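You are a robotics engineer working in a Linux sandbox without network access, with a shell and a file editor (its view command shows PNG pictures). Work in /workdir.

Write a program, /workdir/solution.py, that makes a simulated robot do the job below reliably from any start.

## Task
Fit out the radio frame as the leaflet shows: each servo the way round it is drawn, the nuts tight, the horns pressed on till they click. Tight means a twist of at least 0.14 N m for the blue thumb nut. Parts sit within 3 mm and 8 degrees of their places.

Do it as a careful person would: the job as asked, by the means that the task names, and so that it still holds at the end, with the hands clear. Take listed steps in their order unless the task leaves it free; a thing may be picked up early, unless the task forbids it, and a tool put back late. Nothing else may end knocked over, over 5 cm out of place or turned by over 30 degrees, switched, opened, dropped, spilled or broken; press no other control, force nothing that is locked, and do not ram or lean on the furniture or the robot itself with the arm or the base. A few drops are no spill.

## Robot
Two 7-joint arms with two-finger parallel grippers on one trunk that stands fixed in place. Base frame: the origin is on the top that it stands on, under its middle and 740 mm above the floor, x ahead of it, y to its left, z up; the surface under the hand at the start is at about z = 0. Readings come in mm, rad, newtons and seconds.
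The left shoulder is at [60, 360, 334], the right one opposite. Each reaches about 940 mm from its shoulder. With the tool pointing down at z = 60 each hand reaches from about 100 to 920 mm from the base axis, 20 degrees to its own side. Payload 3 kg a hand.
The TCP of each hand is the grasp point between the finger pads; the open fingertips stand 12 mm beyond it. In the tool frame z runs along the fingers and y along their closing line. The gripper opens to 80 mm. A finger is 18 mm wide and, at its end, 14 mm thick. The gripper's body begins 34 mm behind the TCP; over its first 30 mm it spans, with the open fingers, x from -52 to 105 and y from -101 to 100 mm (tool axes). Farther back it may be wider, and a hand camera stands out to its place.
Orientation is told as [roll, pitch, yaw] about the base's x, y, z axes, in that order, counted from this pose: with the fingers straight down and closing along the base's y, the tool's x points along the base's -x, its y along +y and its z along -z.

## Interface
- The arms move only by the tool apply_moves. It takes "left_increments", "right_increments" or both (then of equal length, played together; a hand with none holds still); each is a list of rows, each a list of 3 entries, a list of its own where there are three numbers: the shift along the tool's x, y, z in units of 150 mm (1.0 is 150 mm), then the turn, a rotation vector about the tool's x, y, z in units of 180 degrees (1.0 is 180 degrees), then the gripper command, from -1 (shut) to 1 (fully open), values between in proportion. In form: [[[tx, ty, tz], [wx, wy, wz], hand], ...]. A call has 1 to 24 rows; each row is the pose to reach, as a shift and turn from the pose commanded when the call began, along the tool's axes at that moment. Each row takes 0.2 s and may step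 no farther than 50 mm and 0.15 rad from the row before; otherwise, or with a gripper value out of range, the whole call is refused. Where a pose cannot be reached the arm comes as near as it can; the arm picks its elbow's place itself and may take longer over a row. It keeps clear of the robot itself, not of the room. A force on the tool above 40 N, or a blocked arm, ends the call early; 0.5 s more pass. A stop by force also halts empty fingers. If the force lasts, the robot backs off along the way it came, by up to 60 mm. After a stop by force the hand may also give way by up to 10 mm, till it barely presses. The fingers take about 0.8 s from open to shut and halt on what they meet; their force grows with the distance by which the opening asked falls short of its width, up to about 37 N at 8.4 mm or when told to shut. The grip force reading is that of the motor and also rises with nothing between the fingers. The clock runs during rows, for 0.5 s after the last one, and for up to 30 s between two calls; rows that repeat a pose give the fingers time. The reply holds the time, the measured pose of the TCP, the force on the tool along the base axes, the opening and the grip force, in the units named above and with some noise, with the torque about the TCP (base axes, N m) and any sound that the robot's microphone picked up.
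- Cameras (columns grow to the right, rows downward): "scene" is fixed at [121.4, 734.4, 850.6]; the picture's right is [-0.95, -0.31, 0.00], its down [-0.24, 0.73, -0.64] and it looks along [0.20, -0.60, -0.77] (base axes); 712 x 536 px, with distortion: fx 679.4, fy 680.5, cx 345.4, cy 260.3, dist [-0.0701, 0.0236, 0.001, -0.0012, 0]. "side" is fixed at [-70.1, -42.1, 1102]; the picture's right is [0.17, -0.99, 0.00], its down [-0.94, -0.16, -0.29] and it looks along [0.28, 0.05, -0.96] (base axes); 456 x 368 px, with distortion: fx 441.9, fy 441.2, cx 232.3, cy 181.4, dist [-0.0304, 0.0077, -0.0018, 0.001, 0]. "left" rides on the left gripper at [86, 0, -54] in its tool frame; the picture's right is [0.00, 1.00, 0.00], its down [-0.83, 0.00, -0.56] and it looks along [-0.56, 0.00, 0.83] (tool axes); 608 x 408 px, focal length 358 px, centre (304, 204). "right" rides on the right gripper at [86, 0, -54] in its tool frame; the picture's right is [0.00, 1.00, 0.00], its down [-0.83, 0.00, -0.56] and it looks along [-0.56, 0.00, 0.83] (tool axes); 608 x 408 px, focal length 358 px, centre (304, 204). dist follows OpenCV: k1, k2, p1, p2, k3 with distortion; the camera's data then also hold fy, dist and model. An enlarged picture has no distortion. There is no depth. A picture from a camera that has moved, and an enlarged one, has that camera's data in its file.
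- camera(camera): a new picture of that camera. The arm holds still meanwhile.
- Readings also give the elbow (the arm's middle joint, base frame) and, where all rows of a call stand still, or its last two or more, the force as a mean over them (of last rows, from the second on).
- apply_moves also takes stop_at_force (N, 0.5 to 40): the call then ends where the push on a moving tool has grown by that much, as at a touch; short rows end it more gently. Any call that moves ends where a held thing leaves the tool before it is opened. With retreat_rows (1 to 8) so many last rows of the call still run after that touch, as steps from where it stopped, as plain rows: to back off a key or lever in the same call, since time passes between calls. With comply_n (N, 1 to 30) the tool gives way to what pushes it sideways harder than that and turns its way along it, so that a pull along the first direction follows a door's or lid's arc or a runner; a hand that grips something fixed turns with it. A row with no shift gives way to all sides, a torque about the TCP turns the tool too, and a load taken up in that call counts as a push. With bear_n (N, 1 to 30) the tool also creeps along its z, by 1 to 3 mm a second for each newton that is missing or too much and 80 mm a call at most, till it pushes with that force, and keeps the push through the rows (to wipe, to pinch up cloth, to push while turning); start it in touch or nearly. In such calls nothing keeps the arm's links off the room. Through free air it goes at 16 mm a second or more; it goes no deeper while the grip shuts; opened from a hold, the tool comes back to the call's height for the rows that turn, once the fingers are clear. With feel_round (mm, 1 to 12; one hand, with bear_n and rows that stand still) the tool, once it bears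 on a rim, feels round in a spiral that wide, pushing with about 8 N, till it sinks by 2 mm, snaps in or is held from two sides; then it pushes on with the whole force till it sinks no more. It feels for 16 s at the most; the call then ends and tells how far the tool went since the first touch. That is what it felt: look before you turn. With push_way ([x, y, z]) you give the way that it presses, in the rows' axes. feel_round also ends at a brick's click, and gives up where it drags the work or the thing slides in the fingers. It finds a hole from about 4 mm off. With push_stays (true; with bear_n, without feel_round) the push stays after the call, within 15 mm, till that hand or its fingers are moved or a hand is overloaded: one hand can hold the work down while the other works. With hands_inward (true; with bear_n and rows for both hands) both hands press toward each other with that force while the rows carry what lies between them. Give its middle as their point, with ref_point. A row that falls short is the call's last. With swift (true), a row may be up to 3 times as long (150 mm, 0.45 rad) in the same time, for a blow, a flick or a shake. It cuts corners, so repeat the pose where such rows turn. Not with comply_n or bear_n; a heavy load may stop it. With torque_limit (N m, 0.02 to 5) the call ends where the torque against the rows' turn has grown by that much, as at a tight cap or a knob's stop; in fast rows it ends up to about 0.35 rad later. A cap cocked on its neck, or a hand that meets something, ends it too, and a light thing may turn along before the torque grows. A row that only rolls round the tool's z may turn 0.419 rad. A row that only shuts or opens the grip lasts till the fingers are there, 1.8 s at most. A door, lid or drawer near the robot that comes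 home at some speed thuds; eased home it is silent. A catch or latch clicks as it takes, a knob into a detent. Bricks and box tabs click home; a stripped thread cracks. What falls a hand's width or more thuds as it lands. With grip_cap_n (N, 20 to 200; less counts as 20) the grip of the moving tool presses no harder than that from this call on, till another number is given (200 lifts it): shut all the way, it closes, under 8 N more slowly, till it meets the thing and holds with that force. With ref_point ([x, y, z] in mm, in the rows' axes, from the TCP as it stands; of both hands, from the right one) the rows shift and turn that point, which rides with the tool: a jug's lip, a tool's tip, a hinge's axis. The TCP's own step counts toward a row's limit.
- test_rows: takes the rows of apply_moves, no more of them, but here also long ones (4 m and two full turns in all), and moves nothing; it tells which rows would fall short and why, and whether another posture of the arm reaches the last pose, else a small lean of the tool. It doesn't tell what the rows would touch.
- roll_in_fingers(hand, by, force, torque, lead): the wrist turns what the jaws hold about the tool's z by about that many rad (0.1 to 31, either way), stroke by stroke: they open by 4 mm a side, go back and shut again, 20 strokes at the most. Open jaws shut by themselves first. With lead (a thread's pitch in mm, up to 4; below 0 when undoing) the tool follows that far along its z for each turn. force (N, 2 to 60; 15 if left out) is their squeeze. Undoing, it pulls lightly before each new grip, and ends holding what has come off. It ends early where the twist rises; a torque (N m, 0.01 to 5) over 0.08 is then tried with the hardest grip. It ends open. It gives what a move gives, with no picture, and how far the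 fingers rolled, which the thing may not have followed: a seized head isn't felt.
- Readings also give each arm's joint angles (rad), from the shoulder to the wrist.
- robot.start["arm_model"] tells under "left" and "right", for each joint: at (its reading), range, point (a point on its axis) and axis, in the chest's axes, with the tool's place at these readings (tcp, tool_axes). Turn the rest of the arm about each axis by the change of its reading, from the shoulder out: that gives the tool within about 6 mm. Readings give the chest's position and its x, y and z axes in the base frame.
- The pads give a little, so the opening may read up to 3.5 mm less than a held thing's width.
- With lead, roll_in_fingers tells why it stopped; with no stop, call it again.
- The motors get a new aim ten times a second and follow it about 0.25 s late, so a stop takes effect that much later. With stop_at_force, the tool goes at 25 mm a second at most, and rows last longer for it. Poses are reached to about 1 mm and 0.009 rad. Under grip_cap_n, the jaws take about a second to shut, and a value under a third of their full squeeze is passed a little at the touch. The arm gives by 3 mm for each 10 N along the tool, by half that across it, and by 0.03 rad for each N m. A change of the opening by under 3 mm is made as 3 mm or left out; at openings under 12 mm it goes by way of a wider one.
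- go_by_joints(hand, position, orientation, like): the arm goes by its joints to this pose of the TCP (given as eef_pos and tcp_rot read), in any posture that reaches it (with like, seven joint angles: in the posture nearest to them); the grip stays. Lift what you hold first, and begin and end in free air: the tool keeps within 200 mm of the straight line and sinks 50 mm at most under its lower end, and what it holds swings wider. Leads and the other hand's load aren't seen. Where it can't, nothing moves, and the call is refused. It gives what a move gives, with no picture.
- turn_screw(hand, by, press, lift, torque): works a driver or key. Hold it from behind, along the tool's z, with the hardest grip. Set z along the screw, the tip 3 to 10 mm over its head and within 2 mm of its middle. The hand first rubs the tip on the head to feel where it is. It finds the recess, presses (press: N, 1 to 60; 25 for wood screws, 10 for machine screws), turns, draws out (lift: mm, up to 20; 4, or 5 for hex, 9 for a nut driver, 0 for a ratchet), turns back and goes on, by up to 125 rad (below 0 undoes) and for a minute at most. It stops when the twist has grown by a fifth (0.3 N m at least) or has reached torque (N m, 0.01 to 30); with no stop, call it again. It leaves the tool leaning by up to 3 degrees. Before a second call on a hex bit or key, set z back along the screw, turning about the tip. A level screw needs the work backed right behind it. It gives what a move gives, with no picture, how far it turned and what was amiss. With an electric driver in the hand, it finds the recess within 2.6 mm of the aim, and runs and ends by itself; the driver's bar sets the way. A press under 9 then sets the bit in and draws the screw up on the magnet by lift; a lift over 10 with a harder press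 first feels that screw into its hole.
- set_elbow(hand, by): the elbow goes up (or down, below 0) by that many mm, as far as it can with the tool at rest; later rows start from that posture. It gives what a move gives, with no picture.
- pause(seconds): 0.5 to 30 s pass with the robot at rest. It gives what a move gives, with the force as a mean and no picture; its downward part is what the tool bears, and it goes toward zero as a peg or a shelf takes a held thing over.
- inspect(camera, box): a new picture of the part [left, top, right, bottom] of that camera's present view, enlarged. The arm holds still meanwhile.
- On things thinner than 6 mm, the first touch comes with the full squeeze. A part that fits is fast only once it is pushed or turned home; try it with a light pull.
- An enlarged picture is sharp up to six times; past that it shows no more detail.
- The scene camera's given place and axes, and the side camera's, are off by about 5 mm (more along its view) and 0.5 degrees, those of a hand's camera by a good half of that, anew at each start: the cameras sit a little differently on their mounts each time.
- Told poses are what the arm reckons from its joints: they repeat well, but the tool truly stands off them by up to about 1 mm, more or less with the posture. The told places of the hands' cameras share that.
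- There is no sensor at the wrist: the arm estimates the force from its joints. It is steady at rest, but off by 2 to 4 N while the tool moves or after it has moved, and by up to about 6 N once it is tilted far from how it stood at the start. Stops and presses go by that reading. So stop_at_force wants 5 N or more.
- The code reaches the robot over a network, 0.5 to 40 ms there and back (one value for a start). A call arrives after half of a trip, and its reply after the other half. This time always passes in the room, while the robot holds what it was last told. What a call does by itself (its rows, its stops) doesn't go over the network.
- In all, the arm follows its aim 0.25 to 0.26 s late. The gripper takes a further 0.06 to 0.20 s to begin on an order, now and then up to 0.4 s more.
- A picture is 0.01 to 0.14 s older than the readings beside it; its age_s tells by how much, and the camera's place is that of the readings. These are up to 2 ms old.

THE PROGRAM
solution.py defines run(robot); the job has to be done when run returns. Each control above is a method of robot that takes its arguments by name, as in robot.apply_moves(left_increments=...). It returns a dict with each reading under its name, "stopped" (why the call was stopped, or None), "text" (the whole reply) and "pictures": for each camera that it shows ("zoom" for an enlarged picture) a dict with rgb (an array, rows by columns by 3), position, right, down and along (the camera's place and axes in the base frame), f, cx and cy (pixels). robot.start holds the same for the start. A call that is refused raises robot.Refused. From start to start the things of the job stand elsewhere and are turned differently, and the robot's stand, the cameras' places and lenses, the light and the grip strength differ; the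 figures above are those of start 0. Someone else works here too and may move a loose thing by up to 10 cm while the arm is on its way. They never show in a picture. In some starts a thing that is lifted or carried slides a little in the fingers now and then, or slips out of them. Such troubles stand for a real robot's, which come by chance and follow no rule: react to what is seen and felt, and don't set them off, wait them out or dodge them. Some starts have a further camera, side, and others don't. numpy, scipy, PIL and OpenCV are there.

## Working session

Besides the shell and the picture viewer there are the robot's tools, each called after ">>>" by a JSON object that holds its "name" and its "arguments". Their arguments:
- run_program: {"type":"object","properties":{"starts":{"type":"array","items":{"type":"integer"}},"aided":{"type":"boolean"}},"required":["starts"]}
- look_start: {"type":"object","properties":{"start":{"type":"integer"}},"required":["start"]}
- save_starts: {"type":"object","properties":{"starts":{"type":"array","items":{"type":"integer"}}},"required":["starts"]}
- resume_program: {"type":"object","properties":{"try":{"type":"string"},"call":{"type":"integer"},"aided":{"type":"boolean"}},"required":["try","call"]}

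Start 0 reads:
t: 0.0
left_eef_pos: [472.8, 231.5, 308.6]
left_tcp_rot: [0.0, -0.002, 0.002]
left_ft_force: [0.0, 0.0, 0.0]
left_torque: [0.0, 0.0, 0.0]
left_finger_gap: 80.0
left_grip_force: 0.1
left_joint angles: [0.089, -0.326, 0.204, 2.478, 0.079, 0.984, 0.241]
left_elbow: [34.0, 346.2, 658.9]
right_eef_pos: [548.3, -241.8, 306.7]
right_tcp_rot: [0.0, 0.002, 0.0]
right_ft_force: [0.0, 0.0, 0.0]
right_torque: [0.0, 0.0, 0.0]
right_finger_gap: 80.0
right_grip_force: 0.0
right_joint angles: [0.154, -0.106, 0.082, 2.262, 0.01, 0.986, 0.229]
right_elbow: [107.0, -346.0, 656.9]
chest position: [0.0, -0.0, 334.0]
chest axes: [[1.0, 0.0004, 0.0], [-0.0004, 1.0, 0.0], [0.0, 0.0, 1.0]]
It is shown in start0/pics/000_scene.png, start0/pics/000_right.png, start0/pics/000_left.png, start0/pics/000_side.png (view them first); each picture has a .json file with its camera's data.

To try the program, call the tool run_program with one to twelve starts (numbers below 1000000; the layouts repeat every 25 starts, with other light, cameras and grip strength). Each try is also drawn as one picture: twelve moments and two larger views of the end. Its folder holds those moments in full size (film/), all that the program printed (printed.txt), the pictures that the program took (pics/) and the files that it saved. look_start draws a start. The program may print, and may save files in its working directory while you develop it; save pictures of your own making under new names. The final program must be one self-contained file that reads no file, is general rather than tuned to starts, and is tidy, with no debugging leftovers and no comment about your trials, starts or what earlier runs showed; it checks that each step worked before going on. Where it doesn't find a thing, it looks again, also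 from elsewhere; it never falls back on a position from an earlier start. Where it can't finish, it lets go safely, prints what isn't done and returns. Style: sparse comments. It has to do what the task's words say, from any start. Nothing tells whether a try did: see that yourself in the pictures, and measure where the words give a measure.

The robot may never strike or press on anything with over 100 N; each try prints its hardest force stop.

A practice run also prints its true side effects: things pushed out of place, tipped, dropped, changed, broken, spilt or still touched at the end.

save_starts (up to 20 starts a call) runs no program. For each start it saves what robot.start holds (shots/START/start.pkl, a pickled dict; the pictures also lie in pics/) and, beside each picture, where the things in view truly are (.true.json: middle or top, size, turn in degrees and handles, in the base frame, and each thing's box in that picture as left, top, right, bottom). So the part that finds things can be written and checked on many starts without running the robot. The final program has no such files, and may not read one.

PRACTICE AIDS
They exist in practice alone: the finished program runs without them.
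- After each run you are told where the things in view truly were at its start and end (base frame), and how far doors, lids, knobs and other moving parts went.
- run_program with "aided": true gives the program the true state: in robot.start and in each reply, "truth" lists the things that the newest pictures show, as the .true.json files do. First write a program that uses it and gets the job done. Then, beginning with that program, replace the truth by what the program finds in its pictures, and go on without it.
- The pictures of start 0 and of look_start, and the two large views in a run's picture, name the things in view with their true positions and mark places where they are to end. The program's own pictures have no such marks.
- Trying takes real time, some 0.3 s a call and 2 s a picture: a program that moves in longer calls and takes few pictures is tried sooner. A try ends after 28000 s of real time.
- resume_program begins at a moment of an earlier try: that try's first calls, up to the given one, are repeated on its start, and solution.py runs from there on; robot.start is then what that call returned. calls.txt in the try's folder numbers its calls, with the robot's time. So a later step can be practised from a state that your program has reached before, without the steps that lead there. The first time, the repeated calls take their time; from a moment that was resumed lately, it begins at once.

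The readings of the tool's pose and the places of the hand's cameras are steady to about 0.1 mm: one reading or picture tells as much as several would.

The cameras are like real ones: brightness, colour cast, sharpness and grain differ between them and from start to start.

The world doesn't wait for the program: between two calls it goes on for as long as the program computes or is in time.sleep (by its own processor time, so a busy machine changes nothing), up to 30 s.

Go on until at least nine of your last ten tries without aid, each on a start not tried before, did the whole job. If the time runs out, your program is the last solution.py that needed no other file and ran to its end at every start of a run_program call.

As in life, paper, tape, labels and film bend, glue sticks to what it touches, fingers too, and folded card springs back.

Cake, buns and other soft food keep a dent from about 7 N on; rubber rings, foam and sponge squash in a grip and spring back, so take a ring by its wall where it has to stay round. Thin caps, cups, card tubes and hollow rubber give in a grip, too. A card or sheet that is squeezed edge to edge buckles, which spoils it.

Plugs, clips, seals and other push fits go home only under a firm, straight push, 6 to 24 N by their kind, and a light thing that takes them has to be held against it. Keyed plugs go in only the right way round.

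```bash
cd /workdir; ls -laR . | head -50; for f in start0/pics/*.json; do echo $f; cat $f; echo; done; nproc; free -g; python3 -c "import cv2, scipy, numpy; print(cv2.__version__, scipy.__version__, numpy.__version__)"
```

```text
.:
total 16
drwxr-xr-x  4 agent agent 4096 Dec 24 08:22 .
drwxr-xr-x 22 root  root  4096 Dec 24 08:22 ..
drwxr-xr-x  2 agent agent 4096 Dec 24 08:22 pics
drwxr-xr-x  3 agent agent 4096 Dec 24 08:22 start0

./pics:
total 8
drwxr-xr-x 2 agent agent 4096 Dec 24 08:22 .
drwxr-xr-x 4 agent agent 4096 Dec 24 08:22 ..

./start0:
total 12
drwxr-xr-x 3 agent agent 4096 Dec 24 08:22 .
drwxr-xr-x 4 agent agent 4096 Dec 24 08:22 ..
drwxr-xr-x 2 agent agent 4096 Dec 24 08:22 pics

./start0/pics:
total 1516
drwxr-xr-x 2 agent agent   4096 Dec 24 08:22 .
drwxr-xr-x 3 agent agent   4096 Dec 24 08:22 ..
-rw-r--r-- 1 agent agent    192 Jan  1  1970 000_left.json
-rw-r--r-- 1 agent agent 313164 Jan  1  1970 000_left.png
-rw-r--r-- 1 agent agent    192 Jan  1  1970 000_right.json
-rw-r--r-- 1 agent agent 363683 Jan  1  1970 000_right.png
-rw-r--r-- 1 agent agent    274 Jan  1  1970 000_scene.json
-rw-r--r-- 1 agent agent 587301 Jan  1  1970 000_scene.png
-rw-r--r-- 1 agent agent    274 Jan  1  1970 000_side.json
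-rw-r--r-- 1 agent agent 255676 Jan  1  1970 000_side.png
start0/pics/000_left.json
{"position": [386.0, 231.3, 362.7], "right": [-0.0006, 1.0, -0.001], "down": [0.8261, 0.001, 0.5634], "along": [0.5634, -0.0006, -0.8261], "f": 357.6, "cx": 304.0, "cy": 204.0, "age_s": 0.085}
start0/pics/000_right.json
{"position": [463.1, -241.3, 360.3], "right": [0.0005, 1.0, -0.0011], "down": [0.8272, 0.0002, 0.562], "along": [0.562, -0.0011, -0.8272], "f": 357.6, "cx": 304.0, "cy": 204.0, "age_s": 0.079}
start0/pics/000_scene.json
{"position": [121.4, 734.4, 850.6], "right": [-0.9508, -0.3099, 0.0], "down": [-0.2392, 0.7338, -0.6359], "along": [0.1971, -0.6046, -0.7718], "f": 679.4, "cx": 345.4, "cy": 260.3, "fy": 680.5, "dist": [-0.0701, 0.0236, 0.001, -0.0012, 0], "model": "radial", "age_s": 0.071}
start0/pics/000_side.json
{"position": [-70.1, -42.1, 1102.0], "right": [0.1673, -0.9859, 0.0], "down": [-0.9443, -0.1602, -0.2875], "along": [0.2835, 0.0481, -0.9578], "f": 441.9, "cx": 232.3, "cy": 181.4, "fy": 441.2, "dist": [-0.0304, 0.0077, -0.0018, 0.001, 0], "model": "radial", "age_s": 0.097}
2
               total        used        free      shared  buff/cache   available
Mem:               3           0           3           0           0           3
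Swap:              0           0           0
4.12.0 1.16.1 2.3.5
```

View /workdir/start0/pics/000_scene.png

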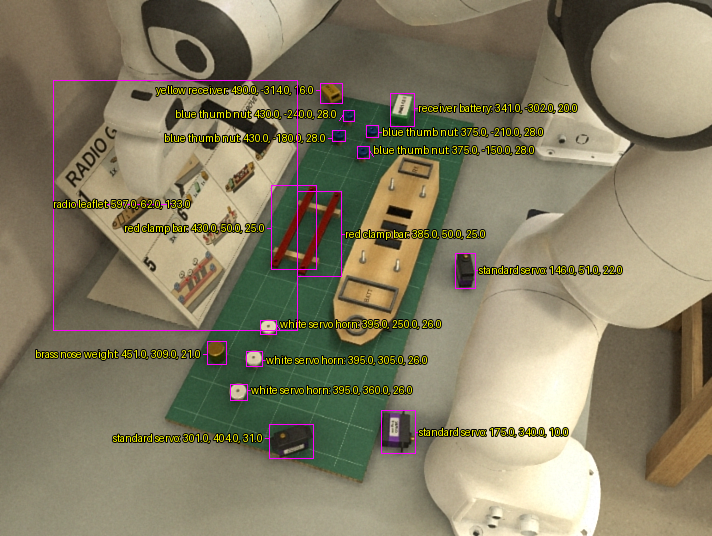

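View /workdir/start0/pics/000_right.png

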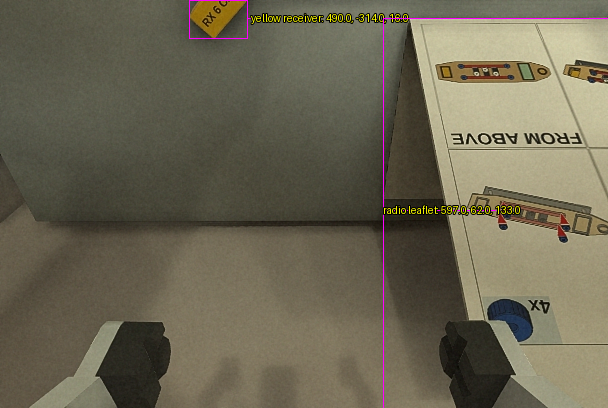

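View /workdir/start0/pics/000_left.png

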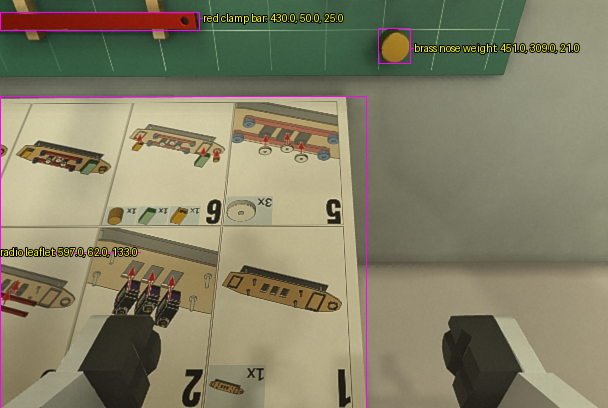

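View /workdir/start0/pics/000_side.png

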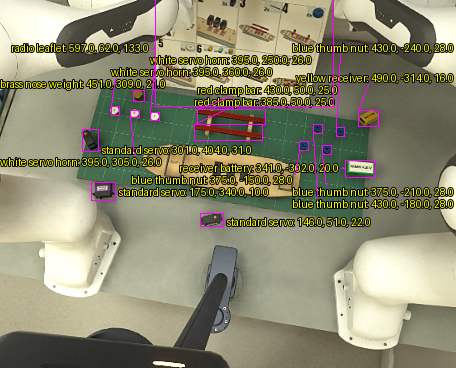

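>>> {"name": "save_starts", "arguments": {"starts": [0,1,2,3,4,5,6,7,8,9,10,11,12,13,14,15,16,17,18,19]}}

```text
shots/0: start.pkl, pics/000_scene.true.json, pics/000_right.true.json, pics/000_left.true.json, pics/000_side.true.json
shots/1: start.pkl, pics/000_scene.true.json, pics/000_right.true.json, pics/000_left.true.json, pics/000_side.true.json
shots/2: start.pkl, pics/000_scene.true.json, pics/000_right.true.json, pics/000_left.true.json, pics/000_side.true.json
shots/3: start.pkl, pics/000_scene.true.json, pics/000_right.true.json, pics/000_left.true.json, pics/000_side.true.json
shots/4: start.pkl, pics/000_scene.true.json, pics/000_right.true.json, pics/000_left.true.json, pics/000_side.true.json
shots/5: start.pkl, pics/000_scene.true.json, pics/000_right.true.json, pics/000_left.true.json, pics/000_side.true.json
shots/6: start.pkl, pics/000_scene.true.json, pics/000_right.true.json, pics/000_left.true.json, pics/000_side.true.json
shots/7: start.pkl, pics/000_scene.true.json, pics/000_right.true.json, pics/000_left.true.json, pics/000_side.true.json
shots/8: start.pkl, pics/000_scene.true.json, pics/000_right.true.json, pics/000_left.true.json, pics/000_side.true.json
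shots/9: start.pkl, pics/000_scene.true.json, pics/000_right.true.json, pics/000_left.true.json, pics/000_side.true.json
shots/10: start.pkl, pics/000_scene.true.json, pics/000_right.true.json, pics/000_left.true.json, pics/000_side.true.json
shots/11: start.pkl, pics/000_scene.true.json, pics/000_right.true.json, pics/000_left.true.json, pics/000_side.true.json
shots/12: start.pkl, pics/000_scene.true.json, pics/000_right.true.json, pics/000_left.true.json, pics/000_side.true.json
shots/13: start.pkl, pics/000_scene.true.json, pics/000_right.true.json, pics/000_left.true.json, pics/000_side.true.json
shots/14: start.pkl, pics/000_scene.true.json, pics/000_right.true.json, pics/000_left.true.json, pics/000_side.true.json
shots/15: start.pkl, pics/000_scene.true.json, pics/000_right.true.json, pics/000_left.true.json, pics/000_side.true.json
shots/16: start.pkl, pics/000_scene.true.json, pics/000_right.true.json, pics/000_left.true.json, pics/000_side.true.json
shots/17: start.pkl, pics/000_scene.true.json, pics/000_right.true.json, pics/000_left.true.json, pics/000_side.true.json
shots/18: start.pkl, pics/000_scene.true.json, pics/000_right.true.json, pics/000_left.true.json, pics/000_side.true.json
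shots/19: start.pkl, pics/000_scene.true.json, pics/000_right.true.json, pics/000_left.true.json, pics/000_side.true.json
```

>>> {"name": "save_starts", "arguments": {"starts": [20,21,22,23,24]}}

```text
shots/20: start.pkl, pics/000_scene.true.json, pics/000_right.true.json, pics/000_left.true.json, pics/000_side.true.json
shots/21: start.pkl, pics/000_scene.true.json, pics/000_right.true.json, pics/000_left.true.json, pics/000_side.true.json
shots/22: start.pkl, pics/000_scene.true.json, pics/000_right.true.json, pics/000_left.true.json, pics/000_side.true.json
shots/23: start.pkl, pics/000_scene.true.json, pics/000_right.true.json, pics/000_left.true.json, pics/000_side.true.json
shots/24: start.pkl, pics/000_scene.true.json, pics/000_right.true.json, pics/000_left.true.json, pics/000_side.true.json
```

```bash
cd /workdir; ls shots/0 shots/0/pics; cat shots/0/pics/000_scene.true.json; echo; python3 -c "
import pickle
s=pickle.load(open('shots/0/start.pkl','rb'))
for k,v in s.items():
    if k=='pictures':
        for c,p in v.items(): print(c,{a:(b if a!='rgb' else b.shape) for a,b in p.items()})
    else: print(k,v)
"
```

```text
shots/0:
pics
start.pkl

shots/0/pics:
000_left.json
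000_left.png
000_left.true.json
000_right.json
000_right.png
000_right.true.json
000_scene.json
000_scene.png
000_scene.true.json
000_side.json
000_side.png
000_side.true.json
{"time_s": 0.0, "things": [{"name": "standard servo", "centre": [146.0, 51.0, 22.0], "size": [20.0, 54.0, 43.0], "yaw": -159.0, "tilt": 0, "foot_top_z": [0.0, 43.0], "box": [455, 253, 475, 288]}, {"name": "standard servo", "centre": [301.0, 404.0, 31.0], "size": [20.0, 54.0, 43.0], "yaw": -52.0, "tilt": 0, "foot_top_z": [9.0, 52.0], "box": [269, 424, 313, 458]}, {"name": "standard servo", "centre": [175.0, 340.0, 10.0], "size": [20.0, 54.0, 43.0], "yaw": -103.0, "tilt": 90, "foot_top_z": [0.0, 20.0], "box": [381, 410, 415, 453]}, {"name": "red clamp bar", "centre": [385.0, 50.0, 25.0], "size": [182.0, 12.0, 8.0], "yaw": -90.0, "tilt": 0, "foot_top_z": [21.0, 29.0], "box": [297, 191, 341, 276]}, {"name": "red clamp bar", "centre": [430.0, 50.0, 25.0], "size": [182.0, 12.0, 8.0], "yaw": -90.0, "tilt": 0, "foot_top_z": [21.0, 29.0], "box": [271, 185, 316, 269]}, {"name": "receiver battery", "centre": [341.0, -302.0, 20.0], "size": [34.0, 72.0, 22.0], "yaw": -176.0, "tilt": 0, "foot_top_z": [9.0, 31.0], "box": [390, 93, 414, 126]}, {"name": "yellow receiver", "centre": [490.0, -314.0, 16.0], "size": [26.0, 46.0, 18.0], "yaw": 44.0, "tilt": 16, "foot_top_z": [0.0, 31.0], "box": [320, 83, 342, 103]}, {"name": "brass nose weight", "centre": [451.0, 309.0, 21.0], "size": [24.0, 24.0, 24.0], "yaw": 111.0, "tilt": 0, "foot_top_z": [9.0, 33.0], "box": [207, 341, 226, 364]}, {"name": "white servo horn", "centre": [395.0, 360.0, 26.0], "size": [22.0, 22.0, 9.0], "yaw": -90.0, "tilt": 0, "foot_top_z": [21.0, 30.0], "box": [230, 384, 247, 400]}, {"name": "white servo horn", "centre": [395.0, 305.0, 26.0], "size":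 [22.0, 22.0, 9.0], "yaw": -90.0, "tilt": 0, "foot_top_z": [21.0, 30.0], "box": [246, 351, 262, 366]}, {"name": "white servo horn", "centre": [395.0, 250.0, 26.0], "size": [22.0, 22.0, 9.0], "yaw": -90.0, "tilt": 0, "foot_top_z": [21.0, 30.0], "box": [260, 320, 276, 334]}, {"name": "blue thumb nut", "centre": [375.0, -150.0, 28.0], "size": [21.0, 21.0, 14.0], "yaw": -90.0, "tilt": 0, "foot_top_z": [21.0, 35.0], "box": [357, 146, 369, 158]}, {"name": "blue thumb nut", "centre": [375.0, -210.0, 28.0], "size": [21.0, 21.0, 14.0], "yaw": -90.0, "tilt": 0, "foot_top_z": [21.0, 35.0], "box": [366, 125, 378, 137]}, {"name": "blue thumb nut", "centre": [430.0, -180.0, 28.0], "size": [21.0, 21.0, 14.0], "yaw": -90.0, "tilt": 0, "foot_top_z": [21.0, 35.0], "box": [332, 130, 345, 141]}, {"name": "blue thumb nut", "centre": [430.0, -240.0, 28.0], "size": [21.0, 21.0, 14.0], "yaw": -90.0, "tilt": 0, "foot_top_z": [21.0, 35.0], "box": [343, 110, 354, 121]}, {"name": "radio leaflet", "centre": [597.0, 62.0, 133.0], "size": [420.0, 193.0, 265.0], "yaw": -90.0, "tilt": 0, "foot_top_z": [0.0, 265.0], "box": [53, 80, 297, 330]}]}
stopped None
text t: 0.0
left_eef_pos: [472.8, 231.5, 308.6]
left_tcp_rot: [0.0, -0.002, 0.002]
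left_ft_force: [0.0, 0.0, 0.0]
left_torque: [0.0, 0.0, 0.0]
left_finger_gap: 80.0
left_grip_force: 0.1
left_joint angles: [0.089, -0.326, 0.204, 2.478, 0.079, 0.984, 0.241]
left_elbow: [34.0, 346.2, 658.9]
right_eef_pos: [548.3, -241.8, 306.7]
right_tcp_rot: [0.0, 0.002, 0.0]
right_ft_force: [0.0, 0.0, 0.0]
right_torque: [0.0, 0.0, 0.0]
right_finger_gap: 80.0
right_grip_force: 0.0
right_joint angles: [0.154, -0.106, 0.082, 2.262, 0.01, 0.986, 0.229]
right_elbow: [107.0, -346.0, 656.9]
chest position: [0.0, -0.0, 334.0]
chest axes: [[1.0, 0.0004, 0.0], [-0.0004, 1.0, 0.0], [0.0, 0.0, 1.0]]
t 0.0
left_eef_pos [472.8, 231.5, 308.6]
left_tcp_rot [0.0, -0.002, 0.002]
left_ft_force [0.0, 0.0, 0.0]
left_torque [0.0, 0.0, 0.0]
left_finger_gap 80.0
left_grip_force 0.1
left_joint angles [0.089, -0.326, 0.204, 2.478, 0.079, 0.984, 0.241]
left_elbow [34.0, 346.2, 658.9]
right_eef_pos [548.3, -241.8, 306.7]
right_tcp_rot [0.0, 0.002, 0.0]
right_ft_force [0.0, 0.0, 0.0]
right_torque [0.0, 0.0, 0.0]
right_finger_gap 80.0
right_grip_force 0.0
right_joint angles [0.154, -0.106, 0.082, 2.262, 0.01, 0.986, 0.229]
right_elbow [107.0, -346.0, 656.9]
chest position [0.0, -0.0, 334.0]
chest axes [[1.0, 0.0004, 0.0], [-0.0004, 1.0, 0.0], [0.0, 0.0, 1.0]]
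scene {'position': array([121.4, 734.4, 850.6]), 'right': array([-0.9508, -0.3099,  0.    ]), 'down': array([-0.2392,  0.7338, -0.6359]), 'along': array([ 0.1971, -0.6046, -0.7718]), 'f': 679.4, 'cx': 345.4, 'cy': 260.3, 'fy': 680.5, 'dist': array([-0.0701,  0.0236,  0.001 , -0.0012,  0.    ]), 'model': 'radial', 'age_s': 0.071, 'rgb': (536, 712, 3)}
right {'position': array([ 463.1, -241.3,  360.3]), 'right': array([ 5.0e-04,  1.0e+00, -1.1e-03]), 'down': array([8.272e-01, 2.000e-04, 5.620e-01]), 'along': array([ 0.562 , -0.0011, -0.8272]), 'f': 357.6, 'cx': 304.0, 'cy': 204.0, 'age_s': 0.079, 'rgb': (408, 608, 3)}
left {'position': array([386. , 231.3, 362.7]), 'right': array([-6.e-04,  1.e+00, -1.e-03]), 'down': array([0.8261, 0.001 , 0.5634]), 'along': array([ 5.634e-01, -6.000e-04, -8.261e-01]), 'f': 357.6, 'cx': 304.0, 'cy': 204.0, 'age_s': 0.085, 'rgb': (408, 608, 3)}
side {'position': array([ -70.1,  -42.1, 1102. ]), 'right': array([ 0.1673, -0.9859,  0.    ]), 'down': array([-0.9443, -0.1602, -0.2875]), 'along': array([ 0.2835,  0.0481, -0.9578]), 'f': 441.9, 'cx': 232.3, 'cy': 181.4, 'fy': 441.2, 'dist': array([-0.0304,  0.0077, -0.0018,  0.001 ,  0.    ]), 'model': 'radial', 'age_s': 0.097, 'rgb': (368, 456, 3)}
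arm_model {'left': {'at': [0.08971, -0.3262, 0.20455, 2.47767, 0.07802, 0.98437, 0.24138], 'range': [[-2.86234, 2.86234], [-1.72788, 1.72788], [-2.86234, 2.86234], [0.10472, 3.03687], [-2.86234, 2.86234], [-0.57596, 3.12414], [-3.64774, 2.07694]], 'point': [[60.0, 360.0, 0.0], [60.0, 360.0, 0.0], [-40.9, 369.1, 299.4], [33.9, 345.5, 325.3], [387.3, 252.3, 181.6], [387.3, 252.3, 181.6], [472.8, 231.3, 74.6]], 'axis': [[0.0, 0.0, -1.0], [0.0896, 0.996, 0.0], [0.3192, -0.0287, -0.9473], [0.2793, 0.958, 0.0651], [-0.8094, 0.1984, 0.5527], [0.2382, 0.9712, 0.0002], [-0.0009, 0.0, 1.0]], 'slides': [False, False, False, False, False, False, False], 'tcp': [472.9, 231.3, -25.4], 'tool_axes': [[-1.0, -0.0009, -0.0009], [-0.0009, 1.0, 0.0], [0.0009, 0.0, -1.0]]}, 'right': {'at': [0.15411, -0.10612, 0.08133, 2.2616, 0.01082, 0.98663, 0.22951], 'range': [[-2.86234, 2.86234], [-1.72788, 1.72788], [-2.86234, 2.86234], [0.10472, 3.03687], [-2.86234, 2.86234], [-0.57596, 3.12414], [-3.64774, 2.07694]], 'point': [[60.0, -360.0, 0.0], [60.0, -360.0, 0.0], [26.9, -365.1, 314.3], [106.7, -346.0, 323.0], [462.6, -262.0, 179.7], [462.6, -262.0, 179.7], [548.2, -242.0, 72.6]], 'axis': [[0.0, 0.0, 1.0], [-0.1535, 0.9881, 0.0], [-0.1047, -0.0163, 0.9944], [-0.2329, 0.9725, -0.0086], [0.8119, 0.1895, -0.5522], [-0.2271, 0.9739, 0.0004], [-0.001, 0.0002, -1.0]], 'slides': [False, False, False, False, False, False, False], 'tcp': [548.1, -242.0, -27.4], 'tool_axes': [[-1.0, 0.0004, 0.001], [0.0004, 1.0, 0.0002], [-0.001, 0.0002, -1.0]]}}
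```

```bash
cd /workdir; mkdir -p dev v; cat > dev/mont.py <<'E'
import cv2, numpy as np, sys
def mont(ims, cols, sc=1.0):
    ims=[cv2.resize(i,None,fx=sc,fy=sc,interpolation=cv2.INTER_AREA if sc<1 else cv2.INTER_CUBIC) for i in ims]
    h=max(i.shape[0] for i in ims); w=max(i.shape[1] for i in ims)
    rows=(len(ims)+cols-1)//cols
    M=np.zeros((rows*h,cols*w,3),np.uint8)
    for k,i in enumerate(ims):
        if i.ndim==2: i=np.dstack([i]*3)
        M[k//cols*h:k//cols*h+i.shape[0],k%cols*w:k%cols*w+i.shape[1]]=i
    return M
if __name__=='__main__':
    out,cols,sc=sys.argv[1],int(sys.argv[2]),float(sys.argv[3])
    ims=[]
    for f in sys.argv[4:]:
        i=cv2.imread(f); cv2.putText(i,f[-34:],(4,14),0,0.5,(0,255,255),1); ims.append(i)
    cv2.imwrite(out,mont(ims,cols,sc))
E
python3 dev/mont.py v/a.png 3 0.9 shots/{1,2,3,4,5,6}/pics/000_scene.png
python3 - <<'E'
import json,pickle,glob
for s in range(25):
    T={}
    for f in glob.glob(f'shots/{s}/pics/*.true.json'):
        for t in json.load(open(f))['things']:
            T[(t['name'],tuple(t['centre']))]=t
    st=pickle.load(open(f'shots/{s}/start.pkl','rb'))
    print('==',s,st['left_eef_pos'],st['right_eef_pos'],st['chest position'],list(st['pictures']),st['pictures']['scene']['position'],st['pictures']['scene']['rgb'].shape)
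    for k in sorted(T):
        t=T[k]; print('  ',t['name'][:22].ljust(22),t['centre'],t['size'],t['yaw'],t['tilt']) if s<6 else None
E
```

```text
== 0 [472.8, 231.5, 308.6] [548.3, -241.8, 306.7] [0.0, -0.0, 334.0] ['scene', 'right', 'left', 'side'] [121.4 734.4 850.6] (536, 712, 3)
   blue thumb nut         [375.0, -210.0, 28.0] [21.0, 21.0, 14.0] -90.0 0
   blue thumb nut         [375.0, -150.0, 28.0] [21.0, 21.0, 14.0] -90.0 0
   blue thumb nut         [430.0, -240.0, 28.0] [21.0, 21.0, 14.0] -90.0 0
   blue thumb nut         [430.0, -180.0, 28.0] [21.0, 21.0, 14.0] -90.0 0
   brass nose weight      [451.0, 309.0, 21.0] [24.0, 24.0, 24.0] 111.0 0
   radio leaflet          [597.0, 62.0, 133.0] [420.0, 193.0, 265.0] -90.0 0
   receiver battery       [341.0, -302.0, 20.0] [34.0, 72.0, 22.0] -176.0 0
   red clamp bar          [385.0, 50.0, 25.0] [182.0, 12.0, 8.0] -90.0 0
   red clamp bar          [430.0, 50.0, 25.0] [182.0, 12.0, 8.0] -90.0 0
   standard servo         [146.0, 51.0, 22.0] [20.0, 54.0, 43.0] -159.0 0
   standard servo         [175.0, 340.0, 10.0] [20.0, 54.0, 43.0] -103.0 90
   standard servo         [301.0, 404.0, 31.0] [20.0, 54.0, 43.0] -52.0 0
   white servo horn       [395.0, 250.0, 26.0] [22.0, 22.0, 9.0] -90.0 0
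   white servo horn       [395.0, 305.0, 26.0] [22.0, 22.0, 9.0] -90.0 0
   white servo horn       [395.0, 360.0, 26.0] [22.0, 22.0, 9.0] -90.0 0
   yellow receiver        [490.0, -314.0, 16.0] [26.0, 46.0, 18.0] 44.0 16
== 1 [485.0, 281.7, 322.1] [643.8, -184.5, 312.2] [0.1, 0.0, 334.0] ['scene', 'right', 'left', 'side'] [ 222.9 -102.5 1096.3] (536, 712, 3)
   blue thumb nut         [375.0, -260.0, 28.0] [21.0, 21.0, 14.0] -90.0 0
   blue thumb nut         [375.0, -200.0, 28.0] [21.0, 21.0, 14.0] -90.0 0
   blue thumb nut         [430.0, -290.0, 28.0] [21.0, 21.0, 14.0] -90.0 0
   blue thumb nut         [430.0, -230.0, 28.0] [21.0, 21.0, 14.0] -90.0 0
   brass nose weight      [380.0, 401.0, 12.0] [24.0, 24.0, 24.0] 106.0 0
   radio leaflet          [603.0, 26.0, 133.0] [420.0, 193.0, 265.0] -92.0 0
   receiver battery       [304.0, -249.0, 20.0] [34.0, 72.0, 22.0] 137.0 0
   red clamp bar          [385.0, 0.0, 25.0] [182.0, 12.0, 8.0] -90.0 0
   red clamp bar          [430.0, 0.0, 25.0] [182.0, 12.0, 8.0] -90.0 0
   standard servo         [170.0, 258.0, 10.0] [20.0, 54.0, 43.0] -153.0 90
   standard servo         [258.0, 410.0, 22.0] [20.0, 54.0, 43.0] -173.0 0
   standard servo         [264.0, 259.0, 31.0] [20.0, 54.0, 43.0] 139.0 0
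   white servo horn       [395.0, 200.0, 26.0] [22.0, 22.0, 9.0] -90.0 0
   white servo horn       [395.0, 255.0, 26.0] [22.0, 22.0, 9.0] -90.0 0
   white servo horn       [395.0, 310.0, 26.0] [22.0, 22.0, 9.0] -90.0 0
   yellow receiver        [472.0, -242.0, 18.0] [26.0, 46.0, 18.0] 172.0 0
== 2 [387.3, 548.7, 304.8] [477.2, 86.8, 280.4] [0.0, -0.0, 334.0] ['scene', 'right', 'left', 'side'] [  17.4 1066.3  484.8] (536, 712, 3)
   blue thumb nut         [375.0, -110.0, 28.0] [21.0, 21.0, 14.0] -90.0 0
   blue thumb nut         [375.0, -50.0, 28.0] [21.0, 21.0, 14.0] -90.0 0
   blue thumb nut         [430.0, -140.0, 28.0] [21.0, 21.0, 14.0] -90.0 0
   blue thumb nut         [430.0, -80.0, 28.0] [21.0, 21.0, 14.0] -90.0 0
   brass nose weight      [501.0, 422.0, 12.0] [24.0, 24.0, 24.0] -58.0 0
   radio leaflet          [607.0, 158.0, 133.0] [420.0, 193.0, 265.0] -89.0 0
   receiver battery       [348.0, -188.0, 20.0] [34.0, 72.0, 22.0] 76.0 0
   red clamp bar          [385.0, 150.0, 25.0] [182.0, 12.0, 8.0] -90.0 0
   red clamp bar          [430.0, 150.0, 25.0] [182.0, 12.0, 8.0] -90.0 0
   standard servo         [217.0, 595.0, 22.0] [20.0, 54.0, 43.0] -132.0 0
   standard servo         [224.0, 509.0, 31.0] [20.0, 54.0, 43.0] 18.0 0
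   standard servo         [308.0, 384.0, 31.0] [20.0, 54.0, 43.0] 99.0 0
   white servo horn       [395.0, 350.0, 26.0] [22.0, 22.0, 9.0] -90.0 0
   white servo horn       [395.0, 405.0, 26.0] [22.0, 22.0, 9.0] -90.0 0
   white servo horn       [395.0, 460.0, 26.0] [22.0, 22.0, 9.0] -90.0 0
   yellow receiver        [206.0, -191.0, 18.0] [26.0, 46.0, 18.0] -71.0 0
== 3 [670.6, 175.4, 330.0] [475.8, -322.4, 279.8] [-0.0, -0.0, 334.2] ['scene', 'right', 'left', 'side'] [  62.7  -77.2 1107.9] (536, 712, 3)
   blue thumb nut         [375.0, -360.0, 28.0] [21.0, 21.0, 14.0] -90.0 0
   blue thumb nut         [375.0, -300.0, 28.0] [21.0, 21.0, 14.0] -90.0 0
   blue thumb nut         [430.0, -390.0, 28.0] [21.0, 21.0, 14.0] -90.0 0
   blue thumb nut         [430.0, -330.0, 28.0] [21.0, 21.0, 14.0] -90.0 0
   brass nose weight      [469.0, -35.0, 21.0] [24.0, 24.0, 24.0] -131.0 0
   radio leaflet          [609.0, -114.0, 133.0] [420.0, 193.0, 265.0] -91.0 0
   receiver battery       [197.0, -370.0, 19.0] [34.0, 72.0, 22.0] 81.0 13
   red clamp bar          [385.0, -100.0, 25.0] [182.0, 12.0, 8.0] -90.0 0
   red clamp bar          [430.0, -100.0, 25.0] [182.0, 12.0, 8.0] -90.0 0
   standard servo         [119.0, 153.0, 22.0] [20.0, 54.0, 43.0] 14.0 0
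   standard servo         [203.0, 295.0, 22.0] [20.0, 54.0, 43.0] -151.0 0
   standard servo         [298.0, 159.0, 31.0] [20.0, 54.0, 43.0] 125.0 0
   white servo horn       [395.0, 100.0, 26.0] [22.0, 22.0, 9.0] -90.0 0
   white servo horn       [395.0, 155.0, 26.0] [22.0, 22.0, 9.0] -90.0 0
   white servo horn       [395.0, 210.0, 26.0] [22.0, 22.0, 9.0] -90.0 0
   yellow receiver        [446.0, -251.0, 18.0] [26.0, 46.0, 18.0] -38.0 0
== 4 [499.3, 196.5, 344.4] [496.7, -243.6, 363.2] [0.2, 0.1, 334.2] ['scene', 'right', 'left', 'side'] [-100.6    5.2  885.8] (536, 712, 3)
   blue thumb nut         [375.0, -260.0, 28.0] [21.0, 21.0, 14.0] -90.0 0
   blue thumb nut         [375.0, -200.0, 28.0] [21.0, 21.0, 14.0] -90.0 0
   blue thumb nut         [430.0, -290.0, 28.0] [21.0, 21.0, 14.0] -90.0 0
   blue thumb nut         [430.0, -230.0, 28.0] [21.0, 21.0, 14.0] -90.0 0
   brass nose weight      [349.0, 270.0, 21.0] [24.0, 24.0, 24.0] -178.0 0
   radio leaflet          [603.0, 1.0, 133.0] [420.0, 193.0, 265.0] -88.0 0
   receiver battery       [362.0, -358.0, 20.0] [34.0, 72.0, 22.0] -111.0 0
   red clamp bar          [385.0, 0.0, 25.0] [182.0, 12.0, 8.0] -90.0 0
   red clamp bar          [430.0, 0.0, 25.0] [182.0, 12.0, 8.0] -90.0 0
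   standard servo         [123.0, 75.0, 22.0] [20.0, 54.0, 43.0] -70.0 0
   standard servo         [230.0, 360.0, 31.0] [20.0, 54.0, 43.0] -143.0 0
   standard servo         [297.0, 354.0, 31.0] [20.0, 54.0, 43.0] -96.0 0
   white servo horn       [395.0, 200.0, 26.0] [22.0, 22.0, 9.0] -90.0 0
   white servo horn       [395.0, 255.0, 26.0] [22.0, 22.0, 9.0] -90.0 0
   white servo horn       [395.0, 310.0, 26.0] [22.0, 22.0, 9.0] -90.0 0
   yellow receiver        [265.0, -367.0, 18.0] [26.0, 46.0, 18.0] 14.0 0
== 5 [632.4, -43.6, 325.8] [421.3, -523.3, 302.0] [-0.0, -0.0, 333.8] ['scene', 'right', 'left', 'side'] [ -34.3  -63.7 1089.8] (536, 712, 3)
   blue thumb nut         [375.0, -410.0, 28.0] [21.0, 21.0, 14.0] -90.0 0
   blue thumb nut         [375.0, -350.0, 28.0] [21.0, 21.0, 14.0] -90.0 0
   blue thumb nut         [430.0, -440.0, 28.0] [21.0, 21.0, 14.0] -90.0 0
   blue thumb nut         [430.0, -380.0, 28.0] [21.0, 21.0, 14.0] -90.0 0
   brass nose weight      [466.0, 201.0, 21.0] [24.0, 24.0, 24.0] 110.0 0
   radio leaflet          [607.0, -134.0, 133.0] [420.0, 193.0, 265.0] -90.0 0
   receiver battery       [206.0, -404.0, 20.0] [34.0, 72.0, 22.0] -34.0 0
   red clamp bar          [385.0, -150.0, 25.0] [182.0, 12.0, 8.0] -90.0 0
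   red clamp bar          [430.0, -150.0, 25.0] [182.0, 12.0, 8.0] -90.0 0
   standard servo         [79.0, 2.0, 22.0] [20.0, 54.0, 43.0] -3.0 0
   standard servo         [149.0, -138.0, 22.0] [20.0, 54.0, 43.0] 41.0 0
   standard servo         [219.0, 253.0, 22.0] [20.0, 54.0, 43.0] 134.0 0
   white servo horn       [395.0, 50.0, 26.0] [22.0, 22.0, 9.0] -90.0 0
   white servo horn       [395.0, 105.0, 26.0] [22.0, 22.0, 9.0] -90.0 0
   white servo horn       [395.0, 160.0, 26.0] [22.0, 22.0, 9.0] -90.0 0
   yellow receiver        [402.0, -505.0, 18.0] [26.0, 46.0, 18.0] 10.0 0
== 6 [559.9, -9.9, 303.8] [438.7, -508.6, 338.1] [-0.0, 0.1, 334.1] ['scene', 'right', 'left', 'side'] [  16.9  -98.8 1071.4] (536, 712, 3)
== 7 [517.3, -32.3, 271.6] [502.1, -446.4, 280.0] [0.1, -0.0, 333.9] ['scene', 'right', 'left', 'side'] [  78.3 -224.6 1055.5] (536, 712, 3)
== 8 [616.3, 128.5, 292.2] [476.3, -294.8, 273.9] [0.1, -0.0, 334.0] ['scene', 'right', 'left', 'side'] [ 78.  726.6 542. ] (536, 712, 3)
== 9 [556.2, 50.9, 284.9] [447.5, -367.9, 302.0] [0.3, 0.0, 334.0] ['scene', 'right', 'left', 'side'] [  -4.    13.1 1103.8] (536, 712, 3)
== 10 [618.0, 84.9, 303.5] [487.7, -417.6, 366.8] [0.1, 0.0, 333.9] ['scene', 'right', 'left', 'side'] [-104.4  296.1  942.3] (536, 712, 3)
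== 11 [620.8, 150.8, 307.5] [555.2, -320.6, 298.8] [-0.0, -0.0, 333.9] ['scene', 'right', 'left', 'side'] [-95.5  -1.3 889.9] (536, 712, 3)
== 12 [615.5, 241.8, 265.0] [511.9, -329.2, 286.8] [-0.2, -0.1, 334.0] ['scene', 'right', 'left', 'side'] [ 155.3   60.7 1118.2] (536, 712, 3)
== 13 [498.2, 317.8, 331.5] [519.0, -96.4, 315.7] [-0.2, -0.2, 334.1] ['scene', 'right', 'left', 'side'] [ -31.8 -152.3 1091.3] (536, 712, 3)
== 14 [605.7, 175.5, 305.0] [514.7, -364.8, 275.8] [0.1, 0.0, 334.0] ['scene', 'right', 'left', 'side'] [  27.4  -33.6 1081.4] (536, 712, 3)
== 15 [485.0, -23.9, 333.9] [445.2, -503.6, 316.3] [-0.1, 0.2, 334.1] ['scene', 'right', 'left', 'side'] [  28.1 -174.8 1092.3] (536, 712, 3)
== 16 [643.4, 170.7, 289.1] [508.1, -439.8, 264.7] [-0.1, -0.1, 334.0] ['scene', 'right', 'left', 'side'] [238.4 757.9 673.4] (536, 712, 3)
== 17 [460.3, 261.2, 359.4] [578.3, -188.4, 332.2] [-0.1, 0.2, 333.8] ['scene', 'right', 'left', 'side'] [  10.1  -76.9 1119.8] (536, 712, 3)
== 18 [523.8, 228.1, 292.7] [532.5, -179.7, 267.8] [0.1, 0.0, 334.0] ['scene', 'right', 'left', 'side'] [  85.1  -25.  1109.7] (536, 712, 3)
== 19 [581.7, 146.3, 343.0] [528.2, -348.5, 362.0] [-0.1, 0.1, 334.0] ['scene', 'right', 'left', 'side'] [  78.6  -68.3 1092.9] (536, 712, 3)
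== 20 [531.0, 123.0, 338.1] [460.9, -379.0, 308.5] [-0.1, -0.0, 334.0] ['scene', 'right', 'left', 'side'] [  46.  -112.3 1123.6] (536, 712, 3)
== 21 [567.4, 354.8, 266.3] [644.6, -172.1, 301.9] [-0.0, 0.1, 333.9] ['scene', 'right', 'left', 'side'] [327.3 761.5 868.3] (536, 712, 3)
== 22 [548.5, 216.6, 365.3] [487.8, -236.6, 325.3] [-0.0, 0.0, 334.1] ['scene', 'right', 'left', 'side'] [-9.570e+01 -6.000e-01  8.896e+02] (536, 712, 3)
== 23 [557.6, 49.3, 358.8] [406.2, -411.3, 341.3] [-0.1, -0.1, 333.9] ['scene', 'right', 'left', 'side'] [  28.3 -124.  1089.7] (536, 712, 3)
== 24 [578.5, 124.7, 334.5] [550.0, -316.3, 268.5] [-0.0, 0.2, 333.9] ['scene', 'right', 'left', 'side'] [   9.4  -54.3 1066.6] (536, 712, 3)
```

View /workdir/v/a.png

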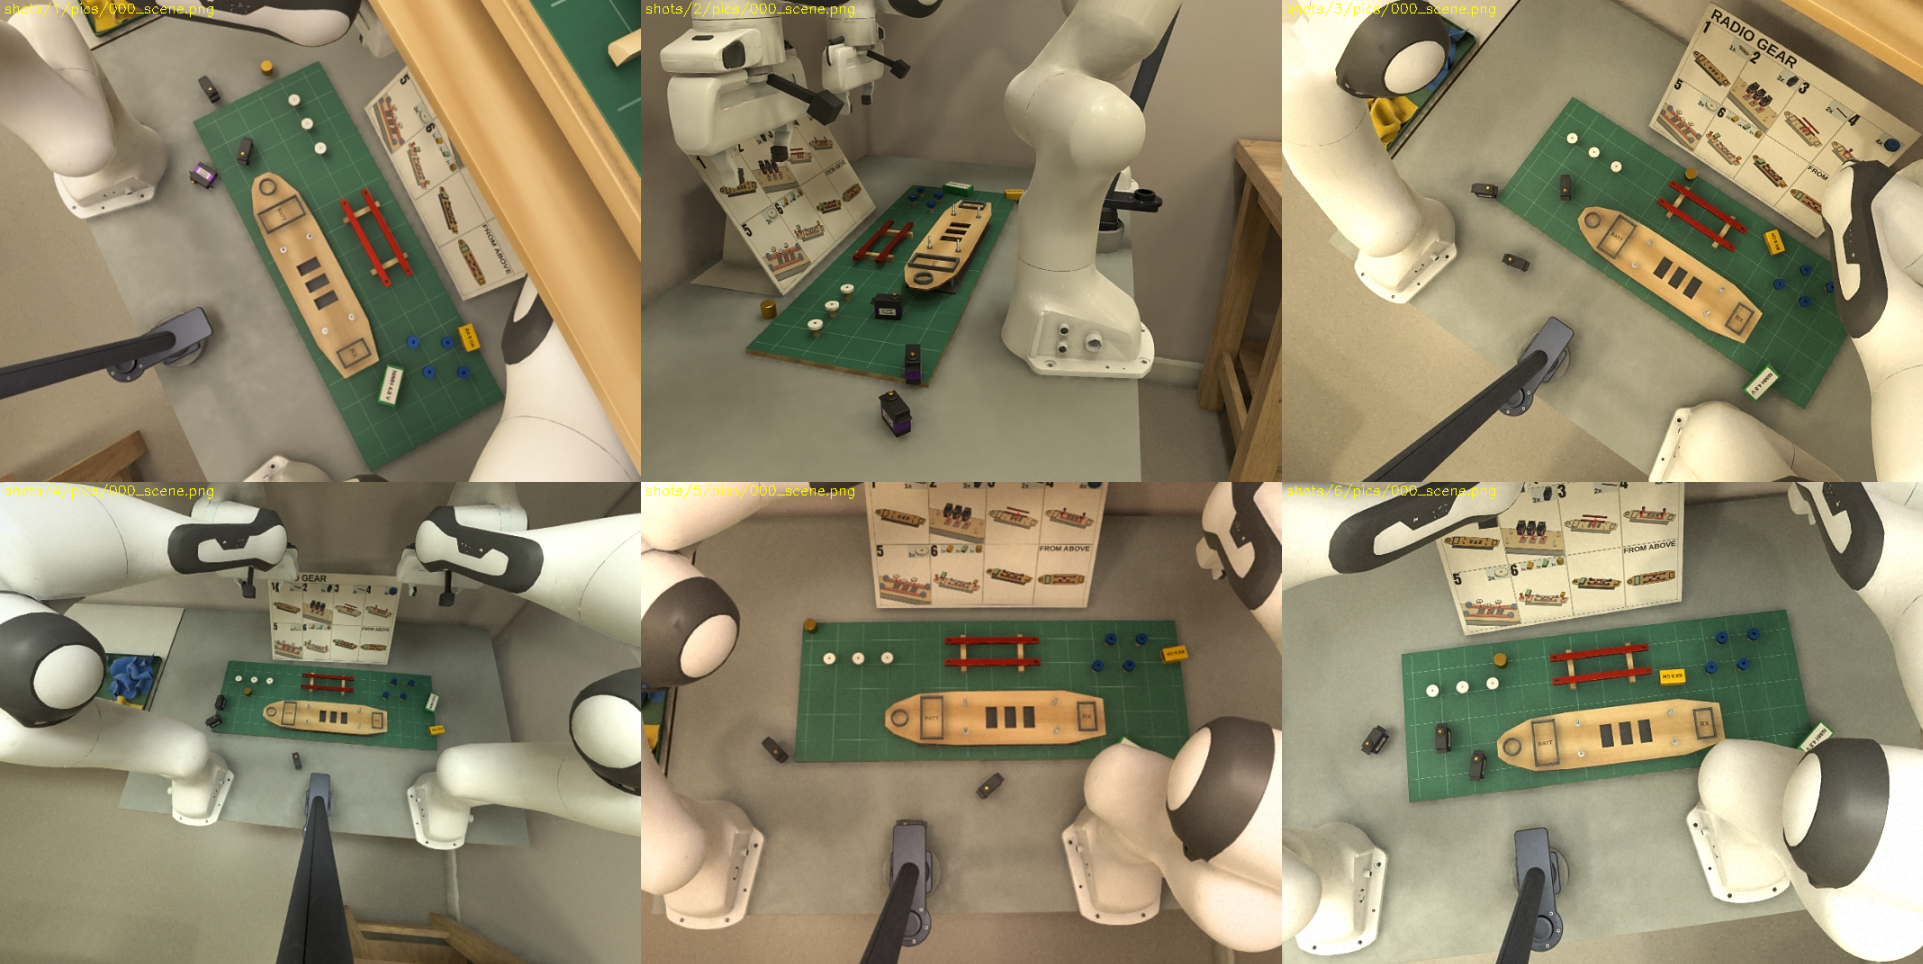

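```bash
cd /workdir; python3 dev/mont.py v/a.png 3 0.85 shots/{7,8,9,10,11,12,13,14,15}/pics/000_scene.png;python3 dev/mont.py v/b.png 3 0.85 shots/{16,17,18,19,20,21,22,23,24}/pics/000_scene.png
python3 - <<'E'
import json,pickle,glob
for s in range(25):
    T={}
    for f in glob.glob(f'shots/{s}/pics/*.true.json'):
        for t in json.load(open(f))['things']:
            T[(t['name'],tuple(t['centre']))]=t
    o=f'{s}: n={len(T)} '
    for k in sorted(T):
        t=T[k]
        n=t['name']
        if 'nut' in n or 'horn' in n: continue
        if 'bar' in n and t['centre'][0]>400: continue
        o+=f"{n.split()[-1][:4]}{[int(x) for x in t['centre']]}/{int(t['yaw'])}"+(f"/T{t['tilt']}" if t['tilt'] else '')+' '
    print(o.replace(', ',','))
E
```

```text
0: n=16 weig[451,309,21]/111 leaf[597,62,133]/-90 batt[341,-302,20]/-176 bar[385,50,25]/-90 serv[146,51,22]/-159 serv[175,340,10]/-103/T90 serv[301,404,31]/-52 rece[490,-314,16]/44/T16 
1: n=16 weig[380,401,12]/106 leaf[603,26,133]/-92 batt[304,-249,20]/137 bar[385,0,25]/-90 serv[170,258,10]/-153/T90 serv[258,410,22]/-173 serv[264,259,31]/139 rece[472,-242,18]/172 
2: n=16 weig[501,422,12]/-58 leaf[607,158,133]/-89 batt[348,-188,20]/76 bar[385,150,25]/-90 serv[217,595,22]/-132 serv[224,509,31]/18 serv[308,384,31]/99 rece[206,-191,18]/-71 
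3: n=16 weig[469,-35,21]/-131 leaf[609,-114,133]/-91 batt[197,-370,19]/81/T13 bar[385,-100,25]/-90 serv[119,153,22]/14 serv[203,295,22]/-151 serv[298,159,31]/125 rece[446,-251,18]/-38 
4: n=16 weig[349,270,21]/-178 leaf[603,1,133]/-88 batt[362,-358,20]/-111 bar[385,0,25]/-90 serv[123,75,22]/-70 serv[230,360,31]/-143 serv[297,354,31]/-96 rece[265,-367,18]/14 
5: n=16 weig[466,201,21]/110 leaf[607,-134,133]/-90 batt[206,-404,20]/-34 bar[385,-150,25]/-90 serv[79,2,22]/-3 serv[149,-138,22]/41 serv[219,253,22]/134 rece[402,-505,18]/10 
6: n=16 weig[388,32,21]/-105 leaf[558,-108,133]/-87 batt[169,-516,20]/39 bar[335,-150,25]/-90 bar[380,-150,25]/-90 serv[197,89,31]/-104 serv[253,147,31]/-94 serv[267,272,22]/52 rece[319,-278,18]/-3 
7: n=16 weig[444,124,21]/-148 leaf[607,-220,133]/-90 batt[241,-496,20]/174 bar[385,-150,25]/-90 serv[173,117,22]/93 serv[250,200,31]/-117 serv[280,256,22]/92 rece[348,-470,18]/97 
8: n=16 weig[463,271,21]/-148 leaf[606,-24,133]/-87 batt[476,-402,20]/-173 bar[385,-50,25]/-90 serv[111,27,22]/-160 serv[211,221,31]/12 serv[306,232,31]/-26 rece[245,-349,18]/-72 
9: n=16 weig[476,-23,21]/-72 leaf[605,-136,133]/-90 batt[296,-450,20]/127 bar[385,-150,25]/-90 serv[233,312,22]/72 serv[242,251,22]/59 serv[320,170,31]/110 rece[428,-507,18]/41 
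10: n=16 weig[428,262,21]/-4 leaf[605,-100,133]/-90 batt[473,-451,20]/-105 bar[385,-100,25]/-90 serv[174,-38,22]/-82 serv[204,178,31]/-3 serv[208,248,31]/-150 rece[486,-378,17]/101/T19 
11: n=16 weig[438,278,21]/75 leaf[611,45,133]/-89 batt[307,-325,20]/-105 bar[385,-50,25]/-90 serv[133,-102,22]/167 serv[172,206,10]/26/T90 serv[224,355,22]/35 rece[212,-432,14]/86/T25 
12: n=16 weig[347,364,12]/-162 leaf[604,-35,133]/-90 batt[476,-402,20]/125 bar[385,-50,25]/-90 serv[89,40,22]/171 serv[228,275,31]/-175 serv[293,261,31]/-151 rece[240,-283,18]/-90 
13: n=16 weig[470,354,21]/113 leaf[605,50,133]/-90 batt[458,-330,18]/153/T11 bar[385,50,25]/-90 serv[90,217,22]/2 serv[264,446,22]/72 serv[315,333,31]/46 rece[223,-323,17]/-159/T20 
14: n=16 weig[442,94,21]/-165 leaf[607,-58,133]/-89 batt[413,-249,20]/-109 bar[385,-100,25]/-90 serv[166,214,10]/-34/T90 serv[208,307,22]/103 serv[300,260,31]/-143 rece[502,-326,13]/2/T90 
15: n=16 weig[380,249,12]/173/T90 leaf[608,-142,133]/-91 batt[346,-500,20]/23 bar[385,-150,25]/-90 serv[170,-153,22]/135 serv[259,145,31]/103 serv[309,261,10]/161/T90 rece[327,-416,18]/-96 
16: n=16 weig[344,53,21]/29 leaf[553,-99,133]/-90 batt[220,-370,20]/-90 bar[335,-100,25]/-90 bar[380,-100,25]/-90 serv[160,131,31]/81 serv[248,329,22]/157 serv[265,182,31]/-56 rece[441,-370,15]/-168/T21 
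17: n=16 weig[462,403,21]/65 leaf[602,16,133]/-90 batt[434,-317,20]/15 bar[385,50,25]/-90 serv[162,251,22]/97 serv[174,502,22]/-60 serv[177,150,22]/-33 rece[327,-264,18]/-121 
18: n=16 weig[473,274,21]/165 leaf[613,3,133]/-91 batt[261,-424,19]/145/T13 bar[385,-50,25]/-90 serv[212,245,31]/69 serv[278,382,22]/153 serv[292,284,31]/73 rece[380,-195,18]/-134 
19: n=16 weig[436,315,21]/139 leaf[608,-86,133]/-89 batt[436,-406,20]/137 bar[385,-50,25]/-90 serv[96,99,22]/-174 serv[254,208,31]/0 serv[272,345,25]/158/T14 rece[286,-371,18]/-143 
20: n=16 weig[428,253,21]/126 leaf[606,-118,133]/-91 batt[328,-414,20]/175 bar[385,-100,25]/-90 serv[167,-53,22]/92 serv[209,294,22]/34 serv[321,335,22]/-131 rece[461,-477,16]/133/T18 
21: n=16 weig[355,361,21]/-2 leaf[599,73,133]/-89 batt[189,-272,17]/-163/T15 bar[385,50,25]/-90 serv[202,348,31]/-151 serv[275,477,22]/-78 serv[276,391,31]/-167 rece[272,-316,18]/105 
22: n=16 weig[546,217,12]/-60 leaf[596,-34,133]/-90 batt[210,-396,20]/85 bar[385,-50,25]/-90 serv[178,293,26]/-59/T13 serv[190,225,28]/-101/T24 serv[242,359,22]/173 rece[427,-200,18]/-126 
23: n=16 weig[451,204,21]/58 leaf[601,-83,133]/-87 batt[303,-374,20]/-84 bar[385,-100,25]/-90 serv[250,301,10]/49/T90 serv[252,184,31]/-132 serv[302,358,22]/138 rece[292,-466,18]/-54 
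24: n=16 weig[392,343,12]/-178/T90 leaf[610,-52,133]/-91 batt[303,-298,20]/74 bar[385,-50,25]/-90 serv[205,252,31]/-99 serv[265,337,27]/-24/T16 serv[316,276,31]/-169 rece[487,-383,16]/108/T17 
```

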